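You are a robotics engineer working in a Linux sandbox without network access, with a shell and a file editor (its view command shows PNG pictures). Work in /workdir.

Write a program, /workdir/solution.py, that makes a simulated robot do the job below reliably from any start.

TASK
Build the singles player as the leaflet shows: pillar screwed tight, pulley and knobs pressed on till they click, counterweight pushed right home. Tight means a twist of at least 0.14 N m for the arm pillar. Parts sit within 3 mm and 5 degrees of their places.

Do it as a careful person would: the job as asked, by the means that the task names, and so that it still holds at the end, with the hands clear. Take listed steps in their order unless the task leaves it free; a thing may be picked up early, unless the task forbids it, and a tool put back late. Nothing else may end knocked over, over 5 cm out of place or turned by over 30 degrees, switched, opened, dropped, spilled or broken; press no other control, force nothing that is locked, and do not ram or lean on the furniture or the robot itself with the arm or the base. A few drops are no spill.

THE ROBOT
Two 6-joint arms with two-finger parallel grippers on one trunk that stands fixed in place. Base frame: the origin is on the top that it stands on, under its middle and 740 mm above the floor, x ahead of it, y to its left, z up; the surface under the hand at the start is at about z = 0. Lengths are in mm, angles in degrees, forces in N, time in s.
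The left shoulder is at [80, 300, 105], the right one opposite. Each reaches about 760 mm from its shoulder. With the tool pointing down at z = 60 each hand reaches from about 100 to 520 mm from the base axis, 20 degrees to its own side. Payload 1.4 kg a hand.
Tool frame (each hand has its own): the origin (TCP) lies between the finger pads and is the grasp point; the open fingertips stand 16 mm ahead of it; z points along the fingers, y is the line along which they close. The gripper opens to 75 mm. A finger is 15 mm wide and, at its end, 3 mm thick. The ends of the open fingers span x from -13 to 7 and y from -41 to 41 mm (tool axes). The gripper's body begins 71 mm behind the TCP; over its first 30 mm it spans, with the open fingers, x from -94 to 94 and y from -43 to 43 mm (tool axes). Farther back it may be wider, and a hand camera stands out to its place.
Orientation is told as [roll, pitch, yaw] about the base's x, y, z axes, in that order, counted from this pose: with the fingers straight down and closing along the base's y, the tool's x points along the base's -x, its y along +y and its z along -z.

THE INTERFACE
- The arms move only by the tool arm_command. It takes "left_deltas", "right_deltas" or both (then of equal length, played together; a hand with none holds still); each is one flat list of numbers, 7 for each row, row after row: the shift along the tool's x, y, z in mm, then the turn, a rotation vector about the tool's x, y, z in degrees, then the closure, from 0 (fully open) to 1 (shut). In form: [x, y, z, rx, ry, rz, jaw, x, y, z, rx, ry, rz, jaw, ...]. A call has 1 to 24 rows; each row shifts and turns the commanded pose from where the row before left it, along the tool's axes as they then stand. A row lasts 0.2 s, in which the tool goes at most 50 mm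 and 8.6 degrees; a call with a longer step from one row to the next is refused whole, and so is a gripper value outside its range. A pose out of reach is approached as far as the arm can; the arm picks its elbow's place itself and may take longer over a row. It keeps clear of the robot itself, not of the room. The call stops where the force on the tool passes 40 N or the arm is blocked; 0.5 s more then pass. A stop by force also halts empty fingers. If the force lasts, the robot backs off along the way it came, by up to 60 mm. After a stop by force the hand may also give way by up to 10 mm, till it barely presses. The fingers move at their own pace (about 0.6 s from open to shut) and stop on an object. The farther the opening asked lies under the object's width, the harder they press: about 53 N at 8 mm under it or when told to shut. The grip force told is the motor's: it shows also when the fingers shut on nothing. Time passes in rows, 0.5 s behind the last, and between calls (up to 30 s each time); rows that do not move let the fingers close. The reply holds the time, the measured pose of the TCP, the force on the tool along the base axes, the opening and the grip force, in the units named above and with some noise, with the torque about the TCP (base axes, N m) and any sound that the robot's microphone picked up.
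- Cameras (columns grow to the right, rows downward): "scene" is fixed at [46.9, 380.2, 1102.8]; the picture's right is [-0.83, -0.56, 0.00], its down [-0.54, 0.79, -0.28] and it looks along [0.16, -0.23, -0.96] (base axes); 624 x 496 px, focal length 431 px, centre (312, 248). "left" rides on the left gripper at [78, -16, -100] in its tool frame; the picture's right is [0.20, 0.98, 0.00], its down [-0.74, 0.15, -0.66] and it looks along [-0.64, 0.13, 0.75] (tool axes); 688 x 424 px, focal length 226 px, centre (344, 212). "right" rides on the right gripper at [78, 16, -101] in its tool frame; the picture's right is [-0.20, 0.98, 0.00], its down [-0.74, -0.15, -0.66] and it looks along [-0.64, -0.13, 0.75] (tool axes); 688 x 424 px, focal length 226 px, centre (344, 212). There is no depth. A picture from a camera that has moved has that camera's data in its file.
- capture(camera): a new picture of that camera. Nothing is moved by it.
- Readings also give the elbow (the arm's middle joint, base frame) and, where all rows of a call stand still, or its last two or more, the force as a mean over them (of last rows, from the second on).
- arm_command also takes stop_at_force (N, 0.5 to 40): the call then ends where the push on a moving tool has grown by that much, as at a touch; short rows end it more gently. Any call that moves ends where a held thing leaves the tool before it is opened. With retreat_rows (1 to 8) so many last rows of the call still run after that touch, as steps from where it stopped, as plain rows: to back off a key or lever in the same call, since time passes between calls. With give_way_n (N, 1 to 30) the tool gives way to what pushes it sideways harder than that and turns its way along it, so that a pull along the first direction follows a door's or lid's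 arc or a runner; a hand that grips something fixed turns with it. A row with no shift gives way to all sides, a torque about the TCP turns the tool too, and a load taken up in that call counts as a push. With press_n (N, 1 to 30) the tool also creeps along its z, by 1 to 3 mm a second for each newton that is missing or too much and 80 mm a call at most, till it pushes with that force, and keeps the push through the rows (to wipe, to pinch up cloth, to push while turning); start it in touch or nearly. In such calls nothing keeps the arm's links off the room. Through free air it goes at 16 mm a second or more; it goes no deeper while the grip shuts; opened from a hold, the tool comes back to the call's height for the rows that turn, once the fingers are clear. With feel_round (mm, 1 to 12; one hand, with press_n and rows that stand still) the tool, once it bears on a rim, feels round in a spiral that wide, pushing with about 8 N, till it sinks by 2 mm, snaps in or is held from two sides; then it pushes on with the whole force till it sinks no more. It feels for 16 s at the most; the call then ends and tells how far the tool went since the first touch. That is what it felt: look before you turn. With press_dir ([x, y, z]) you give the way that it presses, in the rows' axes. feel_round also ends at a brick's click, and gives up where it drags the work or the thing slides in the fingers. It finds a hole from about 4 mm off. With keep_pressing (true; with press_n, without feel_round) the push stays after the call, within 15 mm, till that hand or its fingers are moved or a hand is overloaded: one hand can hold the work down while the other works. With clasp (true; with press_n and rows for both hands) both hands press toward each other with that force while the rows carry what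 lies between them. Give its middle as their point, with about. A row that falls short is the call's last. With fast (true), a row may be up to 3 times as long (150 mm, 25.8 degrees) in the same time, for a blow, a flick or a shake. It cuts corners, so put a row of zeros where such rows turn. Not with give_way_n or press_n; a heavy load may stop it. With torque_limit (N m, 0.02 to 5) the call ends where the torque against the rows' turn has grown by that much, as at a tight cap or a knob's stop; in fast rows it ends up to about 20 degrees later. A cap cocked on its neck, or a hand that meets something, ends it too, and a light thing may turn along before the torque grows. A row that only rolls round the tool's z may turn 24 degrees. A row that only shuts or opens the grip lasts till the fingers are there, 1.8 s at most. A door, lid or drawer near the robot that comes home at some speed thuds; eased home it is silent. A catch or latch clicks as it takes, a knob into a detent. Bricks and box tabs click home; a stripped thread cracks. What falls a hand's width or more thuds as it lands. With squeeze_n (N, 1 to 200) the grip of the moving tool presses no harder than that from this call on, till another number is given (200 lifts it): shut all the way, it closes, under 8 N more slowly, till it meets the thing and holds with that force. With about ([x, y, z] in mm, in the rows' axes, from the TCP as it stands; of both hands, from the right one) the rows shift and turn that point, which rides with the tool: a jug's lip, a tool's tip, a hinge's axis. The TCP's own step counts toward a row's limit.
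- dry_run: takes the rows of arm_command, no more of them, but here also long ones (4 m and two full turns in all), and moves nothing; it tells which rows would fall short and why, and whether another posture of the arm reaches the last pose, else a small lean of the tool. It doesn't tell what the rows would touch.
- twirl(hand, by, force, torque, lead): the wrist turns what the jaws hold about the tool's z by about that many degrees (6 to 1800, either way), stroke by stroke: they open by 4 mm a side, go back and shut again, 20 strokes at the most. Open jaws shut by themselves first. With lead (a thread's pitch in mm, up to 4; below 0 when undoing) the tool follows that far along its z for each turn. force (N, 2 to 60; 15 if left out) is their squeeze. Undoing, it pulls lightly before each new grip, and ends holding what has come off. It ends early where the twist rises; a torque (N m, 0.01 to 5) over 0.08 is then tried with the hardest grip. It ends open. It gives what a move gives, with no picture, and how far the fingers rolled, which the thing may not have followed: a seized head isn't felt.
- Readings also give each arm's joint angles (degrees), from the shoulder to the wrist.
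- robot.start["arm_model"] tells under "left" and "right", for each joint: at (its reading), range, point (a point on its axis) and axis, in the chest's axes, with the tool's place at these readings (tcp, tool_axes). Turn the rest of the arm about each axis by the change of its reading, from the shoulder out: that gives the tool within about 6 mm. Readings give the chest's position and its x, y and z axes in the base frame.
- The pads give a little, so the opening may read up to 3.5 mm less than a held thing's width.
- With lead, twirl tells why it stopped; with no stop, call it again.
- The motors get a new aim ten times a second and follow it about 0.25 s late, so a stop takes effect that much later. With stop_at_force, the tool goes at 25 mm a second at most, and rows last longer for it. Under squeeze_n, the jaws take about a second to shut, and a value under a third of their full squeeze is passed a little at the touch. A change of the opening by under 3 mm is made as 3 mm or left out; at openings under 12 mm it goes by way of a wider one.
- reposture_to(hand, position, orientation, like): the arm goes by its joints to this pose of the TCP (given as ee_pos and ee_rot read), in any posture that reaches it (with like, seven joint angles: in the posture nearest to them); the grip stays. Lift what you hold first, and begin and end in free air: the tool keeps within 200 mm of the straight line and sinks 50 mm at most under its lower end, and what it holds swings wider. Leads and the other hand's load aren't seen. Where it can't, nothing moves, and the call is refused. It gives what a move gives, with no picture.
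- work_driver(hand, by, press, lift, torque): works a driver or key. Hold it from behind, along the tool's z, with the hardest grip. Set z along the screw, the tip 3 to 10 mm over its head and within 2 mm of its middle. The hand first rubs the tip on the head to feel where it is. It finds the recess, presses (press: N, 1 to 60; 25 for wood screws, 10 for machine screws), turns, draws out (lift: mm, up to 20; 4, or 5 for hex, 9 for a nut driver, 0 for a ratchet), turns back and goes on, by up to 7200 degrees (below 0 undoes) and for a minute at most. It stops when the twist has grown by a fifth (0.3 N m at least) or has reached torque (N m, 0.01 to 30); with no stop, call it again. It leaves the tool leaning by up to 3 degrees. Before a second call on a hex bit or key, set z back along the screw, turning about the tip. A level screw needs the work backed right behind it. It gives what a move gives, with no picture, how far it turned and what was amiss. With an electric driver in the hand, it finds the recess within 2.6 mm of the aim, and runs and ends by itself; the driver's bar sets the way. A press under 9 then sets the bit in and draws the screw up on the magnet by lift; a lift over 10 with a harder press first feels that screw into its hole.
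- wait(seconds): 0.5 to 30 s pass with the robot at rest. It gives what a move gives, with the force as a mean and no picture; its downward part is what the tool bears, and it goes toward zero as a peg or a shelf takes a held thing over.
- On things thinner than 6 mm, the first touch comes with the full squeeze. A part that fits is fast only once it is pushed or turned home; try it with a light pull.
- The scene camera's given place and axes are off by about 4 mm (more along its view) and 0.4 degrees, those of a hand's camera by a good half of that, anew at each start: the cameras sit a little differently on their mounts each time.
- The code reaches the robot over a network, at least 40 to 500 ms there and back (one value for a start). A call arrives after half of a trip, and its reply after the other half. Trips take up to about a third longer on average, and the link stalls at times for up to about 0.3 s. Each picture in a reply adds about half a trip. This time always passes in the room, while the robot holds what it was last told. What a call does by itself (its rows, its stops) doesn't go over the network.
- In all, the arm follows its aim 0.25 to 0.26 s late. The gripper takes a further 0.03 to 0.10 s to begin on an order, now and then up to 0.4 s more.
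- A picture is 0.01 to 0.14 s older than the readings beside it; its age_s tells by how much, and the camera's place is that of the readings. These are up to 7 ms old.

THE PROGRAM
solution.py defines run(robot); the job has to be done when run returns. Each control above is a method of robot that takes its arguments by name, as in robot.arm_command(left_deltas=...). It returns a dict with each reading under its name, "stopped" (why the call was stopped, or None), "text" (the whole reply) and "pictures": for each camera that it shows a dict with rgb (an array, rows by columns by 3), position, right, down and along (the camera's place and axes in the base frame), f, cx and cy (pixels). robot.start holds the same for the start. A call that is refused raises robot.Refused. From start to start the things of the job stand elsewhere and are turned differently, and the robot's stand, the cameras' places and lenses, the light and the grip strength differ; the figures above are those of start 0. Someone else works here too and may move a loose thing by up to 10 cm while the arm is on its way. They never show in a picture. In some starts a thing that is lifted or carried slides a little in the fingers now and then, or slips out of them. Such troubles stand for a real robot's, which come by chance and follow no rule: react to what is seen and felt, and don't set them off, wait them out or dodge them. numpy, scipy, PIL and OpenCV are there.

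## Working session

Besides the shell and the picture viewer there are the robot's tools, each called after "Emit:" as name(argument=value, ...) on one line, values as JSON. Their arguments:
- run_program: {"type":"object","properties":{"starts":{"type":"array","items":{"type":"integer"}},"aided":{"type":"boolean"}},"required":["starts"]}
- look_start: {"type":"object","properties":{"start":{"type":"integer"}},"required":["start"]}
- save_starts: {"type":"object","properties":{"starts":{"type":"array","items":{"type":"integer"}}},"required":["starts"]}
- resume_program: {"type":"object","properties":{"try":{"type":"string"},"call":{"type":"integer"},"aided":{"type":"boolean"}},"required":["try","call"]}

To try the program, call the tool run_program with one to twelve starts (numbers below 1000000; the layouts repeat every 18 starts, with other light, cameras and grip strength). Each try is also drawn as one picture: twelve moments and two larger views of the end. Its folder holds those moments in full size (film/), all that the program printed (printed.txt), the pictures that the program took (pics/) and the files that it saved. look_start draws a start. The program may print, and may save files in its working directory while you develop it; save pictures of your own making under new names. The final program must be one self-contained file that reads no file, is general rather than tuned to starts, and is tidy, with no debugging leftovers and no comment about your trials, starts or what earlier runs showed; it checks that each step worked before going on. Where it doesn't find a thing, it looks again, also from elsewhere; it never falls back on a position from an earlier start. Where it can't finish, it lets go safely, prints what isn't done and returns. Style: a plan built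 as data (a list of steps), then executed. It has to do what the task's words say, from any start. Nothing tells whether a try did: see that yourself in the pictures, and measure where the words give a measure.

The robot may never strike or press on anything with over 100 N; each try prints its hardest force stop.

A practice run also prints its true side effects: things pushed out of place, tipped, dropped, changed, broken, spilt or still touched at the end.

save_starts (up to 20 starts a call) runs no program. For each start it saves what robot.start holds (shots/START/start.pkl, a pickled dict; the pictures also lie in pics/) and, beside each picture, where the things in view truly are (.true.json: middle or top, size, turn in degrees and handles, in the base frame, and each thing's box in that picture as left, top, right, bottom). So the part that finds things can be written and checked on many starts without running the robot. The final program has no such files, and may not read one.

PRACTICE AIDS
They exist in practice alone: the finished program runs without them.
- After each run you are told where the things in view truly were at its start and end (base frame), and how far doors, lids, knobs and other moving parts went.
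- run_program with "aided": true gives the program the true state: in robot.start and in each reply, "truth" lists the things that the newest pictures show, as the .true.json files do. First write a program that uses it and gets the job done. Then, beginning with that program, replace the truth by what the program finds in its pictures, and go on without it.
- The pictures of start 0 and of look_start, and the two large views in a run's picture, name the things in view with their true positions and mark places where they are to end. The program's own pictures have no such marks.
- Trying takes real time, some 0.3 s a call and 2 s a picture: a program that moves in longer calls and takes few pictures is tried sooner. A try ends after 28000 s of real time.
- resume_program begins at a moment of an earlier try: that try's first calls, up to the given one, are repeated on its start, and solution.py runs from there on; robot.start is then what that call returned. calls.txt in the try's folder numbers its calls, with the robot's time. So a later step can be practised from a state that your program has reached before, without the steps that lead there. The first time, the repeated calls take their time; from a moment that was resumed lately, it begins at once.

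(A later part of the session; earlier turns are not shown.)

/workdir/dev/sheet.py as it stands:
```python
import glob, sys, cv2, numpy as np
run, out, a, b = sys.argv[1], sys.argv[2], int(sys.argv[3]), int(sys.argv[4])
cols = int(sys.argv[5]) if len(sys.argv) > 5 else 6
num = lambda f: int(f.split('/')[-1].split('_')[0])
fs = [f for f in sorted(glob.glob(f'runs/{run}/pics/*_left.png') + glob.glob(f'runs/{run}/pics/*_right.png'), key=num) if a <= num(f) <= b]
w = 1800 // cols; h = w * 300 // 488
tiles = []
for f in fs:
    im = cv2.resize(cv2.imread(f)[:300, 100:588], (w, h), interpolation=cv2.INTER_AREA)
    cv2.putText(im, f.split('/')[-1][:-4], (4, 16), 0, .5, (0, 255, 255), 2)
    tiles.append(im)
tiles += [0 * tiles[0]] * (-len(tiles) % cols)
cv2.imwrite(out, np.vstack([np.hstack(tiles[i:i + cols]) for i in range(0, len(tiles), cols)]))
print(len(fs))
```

```bash
cd /workdir; cat src/e_cell.py
```

```text
# ---------------------------------------------------------------- the work cell: what stands where, and ways through it

FLAT = (12, 12, .01, .01, .01, 3)       # the spread for a thing that lies level at a known height
GROUND = ('table', 'blue')
Sighting = namedtuple('Sighting', 'view name pose weight support')


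def joint_path(arm, stations, step, swing):
    """Joint angles from station to station, slowing down at each."""
    path = []
    for a, b in zip(stations, stations[1:]):
        points = np.array([arm.frames(a + (b - a) * t)[-1][:3, 3] for t in np.linspace(0, 1, 4)])
        n = int(max(norm(np.diff(points, axis=0)).sum() / step, norm(b - a) / swing)) + 2
        t = np.arange(1, n + 1) / n
        path += list(a + (b - a) * (t - .12 * np.sin(2 * np.pi * t))[:, None])
    return path


def raised(arm, q, lift):
    """A posture like q with the hand higher; it draws in and tips outward as the joints demand."""
    foot, _, _, wrist, _ = arm.frames(q)
    out, _, up = unmove(foot, wrist[:3, 3]) + (-20, 0, lift)
    angles = arm.elbow(min(out, np.sqrt(max(500 ** 2 - up ** 2, 0))), up)
    return np.clip(np.r_[q[0], angles, q[1:4].sum() - angles.sum(), q[4:]], LOW + 2, HIGH - 2)


class Cell:
    def __init__(self, robot):
        self.robot = robot
        self.sounds = []        # the snaps and pops of the present step
        self.arms = [Arm(robot, name, self.sounds) for name in ('left', 'right')]
        self.mat = self.plinth = self.leaflet = None
        self.loose = {}         # where the parts lie that are not built in
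        self.built = []         # the steps that are done
        self.views = []         # the pictures that serve the calibration
        self.random = np.random.default_rng(0)

    def other(self, arm):
        return self.arms[arm is self.arms[0]]

    def assembly(self):
        return [solid for step in self.built for solid in placed(step.part.solids, self.plinth @ step.seat)]

    def fixtures(self):
        return [*placed(PLINTH, self.plinth), *self.assembly(), *placed(CRADLE, self.mat),
                *placed(LEAFLET, self.leaflet), *MAST, *FOOT_PLATES]

    def things(self, but=None):
        """The solids of all that stands on the mat and the table."""
        return self.fixtures() + [solid for part, X in self.loose.items() if part is not but
                                  for solid in placed(part.solids, X)]

    def on_mat(self, points):
        """How far inside the mat's edge these points lie."""
        beyond = abs(unmove(self.mat, points)[..., :2]) - MAT[0].posts[0]
        return MAT[0].rounded - norm(np.maximum(beyond, 0)) - np.minimum(beyond.max(-1), 0)

    def ground(self, points):
        """The height of what a thing would rest on, at or under these points."""
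        spots = np.asarray(points) * (1, 1, 0)
        return np.select([PLINTH[0].moved(self.plinth).gap(spots + 30 * UP) < 0,
                          CRADLE[0].moved(self.mat).gap(spots + 10 * UP) < 0, self.on_mat(spots) > 0],
                         [PLINTH_TOP, CRADLE_BED, MAT_TOP])

    def laid(self, part, attitude, spot):
        """The part's pose if it rests in that attitude with its middle over the spot."""
        X = shift(*spot[:2] - part.middle(attitude)[:2]) @ attitude
        return shift(z=float(self.ground(part.middle(X))) - part.lowest(X)) @ X

    def propped(self, part, X):
        """The pose in which the part, tipping downhill from X, leans on whatever stands higher under it."""
        for _ in range(2):
            dots = dots_of(placed(part.solids, X))
            middle, floor = dots.mean(0), self.ground(dots)
            if np.ptp(floor) == 0:
                break
            plane = np.c_[np.ones(len(dots)), (dots - middle)[:, :2]]
            lift, *slope = linprog([1, *-5 * unit(floor @ plane[:, 1:])], -plane, dots[:, 2] - floor,
                                   bounds=[(None, None), (-.7, .7), (-.7, .7)]).x
            tip = twist([0, 0, lift, *np.degrees(np.arctan([slope[1], -slope[0], 0]))])
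            X = shift(*middle) @ tip @ shift(*-middle) @ X
        return X

    def lies_low(self, part, X):
        """Whether the part lies level on the table or the mat, not on the plinth or on other things."""
        return abs(X[2, :3]).max() > .999 and part.lowest(X) < CRADLE_BED + 2

    def off_edge(self, part, X, margin):
        """Whether the part keeps that far from the mat's edge."""
        inside = self.on_mat(dots_of(placed(part.solids, X)))
        return inside.min() > margin or inside.max() < -margin

    def obstacles(self, arm, but=None, parked=False):
        other = [solid.grown(15) for solid in sum(self.other(arm).body(PARKED if parked else None), [])]
        return Obstacles([TABLE, *placed(MAT, self.mat), *self.things(but), *other])

    def room(self, arm, q, obstacles, enough, load=(), width=None):
        """The least gap between the arm, with what it holds, and all else."""
        hand, links = arm.body(q, width)
        load, own = placed(load, arm.tool(q)), Obstacles(links[:2])
        least = obstacles.room(hand + load + links[1:], enough)
        return least if least < 0 else min(own.room(load, least), own.room(hand, least - LEEWAY, -LEEWAY) + LEEWAY)

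    def route(self, arm, goal, load=(), margin=14.):
        """Stations in joint space that lead to the goal clear of everything."""
        obstacles, ends = self.obstacles(arm), (arm.q, goal)
        spots = [arm.tool(q)[:3, 3] for q in ends]
        snug = [self.room(arm, q, obstacles, margin, load) - 1.5 for q in ends]

        def free(stations, margin):
            path = joint_path(arm, stations, 9, 2.5)
            for i in np.argsort(np.arange(len(path)) % 5, kind='stable'):
                at = arm.tool(path[i])[:3, 3]
                need = min(margin, *(gap + max(0, norm(at - spot) - 35) / 4 for gap, spot in zip(snug, spots)))
                if self.room(arm, path[i], obstacles, need, load) < need:
                    return False
            return arm.allows(path, len(path) - 2)

        def arches():
            for lift in (0, 20, 45, 80, 130, 190):
                top = max(spot[2] for spot in spots) + lift
                for lifts in ((lift, lift), [top - spot[2] for spot in spots]):
                    yield [arm.q, *(raised(arm, q, up) for q, up in zip(ends, lifts) if up > 1), goal]

        def detours():
            for _ in range(60):
                first, last = (raised(arm, q, self.random.uniform(20, 200)) for q in ends)
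                between = self.random.normal(np.r_[(first[0] + last[0]) / 2, PARKED[1:]], (15, 15, 20, 15, 20, 50))
                yield [arm.q, first, np.clip(between, LOW + 3, HIGH - 3), last, goal]

        for ways, share in ((arches, 1), (arches, .6), (detours, .6), (arches, .3), (detours, .3)):
            for stations in ways():
                if free(stations, margin * share):
                    return stations
        raise Trouble(f'the {arm.name} arm finds no free way')

    def travel(self, arm, goal, load=(), margin=14.):
        if not arm.drive(joint_path(arm, self.route(arm, goal, load, margin), 36, 7)):
            raise Trouble(f'the {arm.name} arm was stopped on its way')

    def park(self, arm):
        if abs(arm.q - PARKED).max() > 3:
            self.travel(arm, PARKED)

    def look(self, arm):
        return arm.look(sum(self.other(arm).body(), []))

    def overview(self):
        view = Camera(self.robot, 'scene').capture()
        view.screens = [solid for arm in self.arms for solid in sum(arm.body(), [])]
        return view

    # Finding the big things

    def find_flat(self, views, solids, against, z, spread, turns):
        """Where a big thing of one colour lies, from the patch of that colour."""
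        proofs = [(view.eye, *view.evidence(solids[0].colour, against, 7)) for view in views]
        spots = np.vstack([eye + (far - eye)[votes > 0] * ((z - eye[2]) / (far[votes > 0, 2:] - eye[2]))
                           for eye, far, votes in proofs])
        if len(spots) < 20:
            raise Trouble(f'nothing {solids[0].colour} is in sight')

        def score(v):
            solid = solids[0].moved(shift(v[0], v[1], z) @ rz(v[2]))
            return sum(votes[solid.hides(eye, far)].sum() for eye, far, votes in proofs)

        x, y, yaw = max((best_of(score, (*np.median(spots, axis=0)[:2], yaw), spread) for yaw in turns), key=score)
        return shift(x, y, z) @ rz(yaw)

    def find_leaflet(self, views):
        proofs = [(view.eye, *view.evidence('white', GROUND + ('black',), 9)) for view in views]

        def pose(v):
            return levelled(self.mat, 0) @ shift(183 + np.clip(v[0], -25, 25), v[1]) @ rz(np.clip(v[2], -5, 5))

        def score(v):
            solid = LEAFLET[0].moved(pose(v))
            return sum(votes[solid.hides(eye, far)].sum() for eye, far, votes in proofs)

        self.leaflet = pose(best_of(score, (0, 0, 0), (5, 70, 1))) @ shift(-6)     # rather too near than too far

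    def get_bearings(self):
        """Lifts the arms, looks about, and finds the mat, the plinth and the leaflet roughly."""
        for arm in self.arms:
            arm.drive(joint_path(arm, [arm.q, raised(arm, arm.q, 90), np.r_[arm.q[0], PARKED[1:]]], 36, 7))
        for azimuth in (35, -5, PARKED[0]):
            for arm in self.arms:
                arm.drive(joint_path(arm, [arm.q, np.r_[azimuth, PARKED[1:]]], 36, 7))
                self.views.append(self.look(arm))
        views = [*self.views, self.overview()]
        self.mat = self.find_flat(views, MAT, ['table'], MAT_TOP, (25, 70, 4), (0,))
        self.plinth = self.find_flat(views, PLINTH, GROUND, PLINTH_TOP, (30, 30, 20), (0, 60, 120))
        self.find_leaflet(views)

    # Calibration

    def lookouts(self, arm):
        """Many postures that keep the hand high, each with its camera's pose."""
        found = []
        for q in self.random.uniform((-110, -45, 50, 25, 50, -112), (110, 45, 130, 85, 130, 112), (9000, 6)):
            tool = arm.tool(q)
            camera = tool @ arm.mount
            if 140 < tool[2, 3] < 300 and tool[2, 2] < -.65 and camera[2, 2] < -.45 and camera[2, 3] > 200:
                found.append((q, camera))
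        return found

    @staticmethod
    def in_frame(camera, points):
        """Which points a hand's camera at that pose has in its picture, past the gripper."""
        p = unmove(camera, points)
        across, down = abs(p[..., 0]) / np.maximum(p[..., 2], 1), p[..., 1] / np.maximum(p[..., 2], 1)
        return (across < 1.4) & (abs(down) < .86) & ((down < -.15) | (across > .9))

    def calibration_postures(self, arm, count):
        """Postures as unlike as can be that all show the plinth from nearby."""
        corners = move(self.plinth, [(x, y, 0) for x in (-125, 0, 125) for y in (-100, 0, 100)])
        rated = sorted(self.lookouts(arm), key=lambda pair: norm(pair[1][:3, 3] - self.plinth[:3, 3])
                       - 45 * self.in_frame(pair[1], corners).sum())
        obstacles = self.obstacles(arm, parked=True)
        pool = np.array(list(itertools.islice(
            (q for q, _ in rated if self.room(arm, q, obstacles, 45) >= 45 and not arm.cramped(q)), 150)))
        chosen = [pool[0]]
        while len(chosen) < count:
            apart = [norm((pool - q) / (1.5, 1, 1, 1, 1, 3)) for q in chosen]
            chosen.append(pool[np.argmax(np.min(apart, axis=0))])
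        return sorted(chosen, key=lambda q: q[5])

    def sighting(self, view, name, rough):
        """The plinth's or the mat's pose in a picture's own frame, with the weight that it deserves."""
        solids, X = {'plinth': (PLINTH, self.plinth), 'mat': (MAT, self.mat)}[name]
        screens = placed(PLINTH[:1] * (name == 'mat'), self.plinth) + placed(LEAFLET, self.leaflet) + MAST
        if rough:
            far, votes = view.evidence('brown', GROUND, 9)

            def tried(v, X=X):
                return view.T @ twist(np.r_[0, 0, 0, v[:3]]) @ inv(view.T) @ shift(*v[3:5]) @ X @ rz(v[5])

            usual = np.array([3, 3, 3, 12, 12, 4])
            X = tried(best_of(lambda v: votes[solids[0].moved(tried(v)).hides(view.eye, far)].sum()
                              - np.square(v / usual).sum(), 0 * usual, usual))
        spread = (12, 12, 12, 2, 2, 2) if rough else (5, 5, 5, 1, 1, 1)
        seen = fit([view], solids, X, spread, view.T, screens=screens)
        scatter = np.linalg.inv(seen.info + 1e-5 * np.eye(6)) + np.diag(np.repeat((.5, .15), 3) ** 2)
        return Sighting(view, name, inv(view.T) @ seen.pose, np.linalg.cholesky(np.linalg.inv(scatter)).T,
                        seen.support * (seen.count > 60))

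    def adjust(self, sightings):
        """Finds the arms' errors and the plinth's and mat's places that explain the sightings best."""
        sightings = [seen for seen in sightings if seen.support > .45]
        if len({seen.view.arm for seen in sightings}) < 2:
            raise Trouble('the plinth was not seen well enough')

        def unpack(x):
            return ({arm: x[14 * i:14 * i + 14] for i, arm in enumerate(self.arms)},
                    {'plinth': shift(*x[28:30], PLINTH_TOP) @ rz(x[30]), 'mat': shift(*x[31:33], MAT_TOP) @ rz(x[33])})

        def misses(x):
            errors, marks = unpack(x)
            out = [weight @ untwist(inv(view.arm.tool(view.q, errors[view.arm]) @ view.arm.mount)
                                    @ marks[name] @ inv(pose)) for view, name, pose, weight, _ in sightings]
            out = [miss / np.sqrt(1 + norm(miss) / 6) for miss in out]
            for arm in self.arms:
                drift = arm.tool(arm.home, errors[arm]) - arm.frames(arm.home)[-1]
                out += [(errors[arm] - USUAL_ERRORS) / ERROR_SPREAD, drift[:3, 3] / 4]
            return np.concatenate(out)

        start = np.concatenate([*(arm.errors for arm in self.arms),
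                                *((X[0, 3], X[1, 3], heading(X[:, 0])) for X in (self.plinth, self.mat))])
        errors, marks = unpack(least_squares(misses, start, x_scale='jac', ftol=1e-4).x)
        self.plinth, self.mat = marks['plinth'], marks['mat']
        for arm in self.arms:
            arm.errors = errors[arm]
        for view in self.views:
            view.arm.aim_view(view)

    def calibrate(self):
        for arm in self.arms:
            for q in self.calibration_postures(arm, 6):
                self.travel(arm, q, margin=40)
                self.views.append(self.look(arm))
            self.travel(arm, PARKED, margin=40)
        self.work_out_errors()

    def work_out_errors(self):
        for arm in self.arms:
            arm.find_mount([view for view in self.views if view.arm is arm])
        for view in self.views:
            view.arm.aim_view(view)
        either_way = []
        for self.plinth in (self.plinth, self.plinth @ rz(180)):
            either_way.append((self.plinth, [self.sighting(view, 'plinth', True) for view in self.views]))
        self.plinth, sightings = max(either_way, key=lambda way: sum(seen.support for seen in way[1]))
        self.adjust(sightings)
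        self.mat = self.find_flat(self.views[::2], MAT, ['table'], MAT_TOP, (25, 70, 4), (0,))
        self.mat = fit(self.views[::2], MAT, self.mat, FLAT, screens=self.things()).pose
        self.find_leaflet(self.views)
        for _ in range(2):
            self.adjust([self.sighting(view, name, False) for view in self.views for name in ('plinth', 'mat')])
```

```bash
cd /workdir; for s in 264 265 267 269 270 271 272 274 275; do python3 dev/sheet.py 042_start$s dev/s$s.png 128 2000 10; done
```

```text
80
73
74
76
77
89
80
74
74
```

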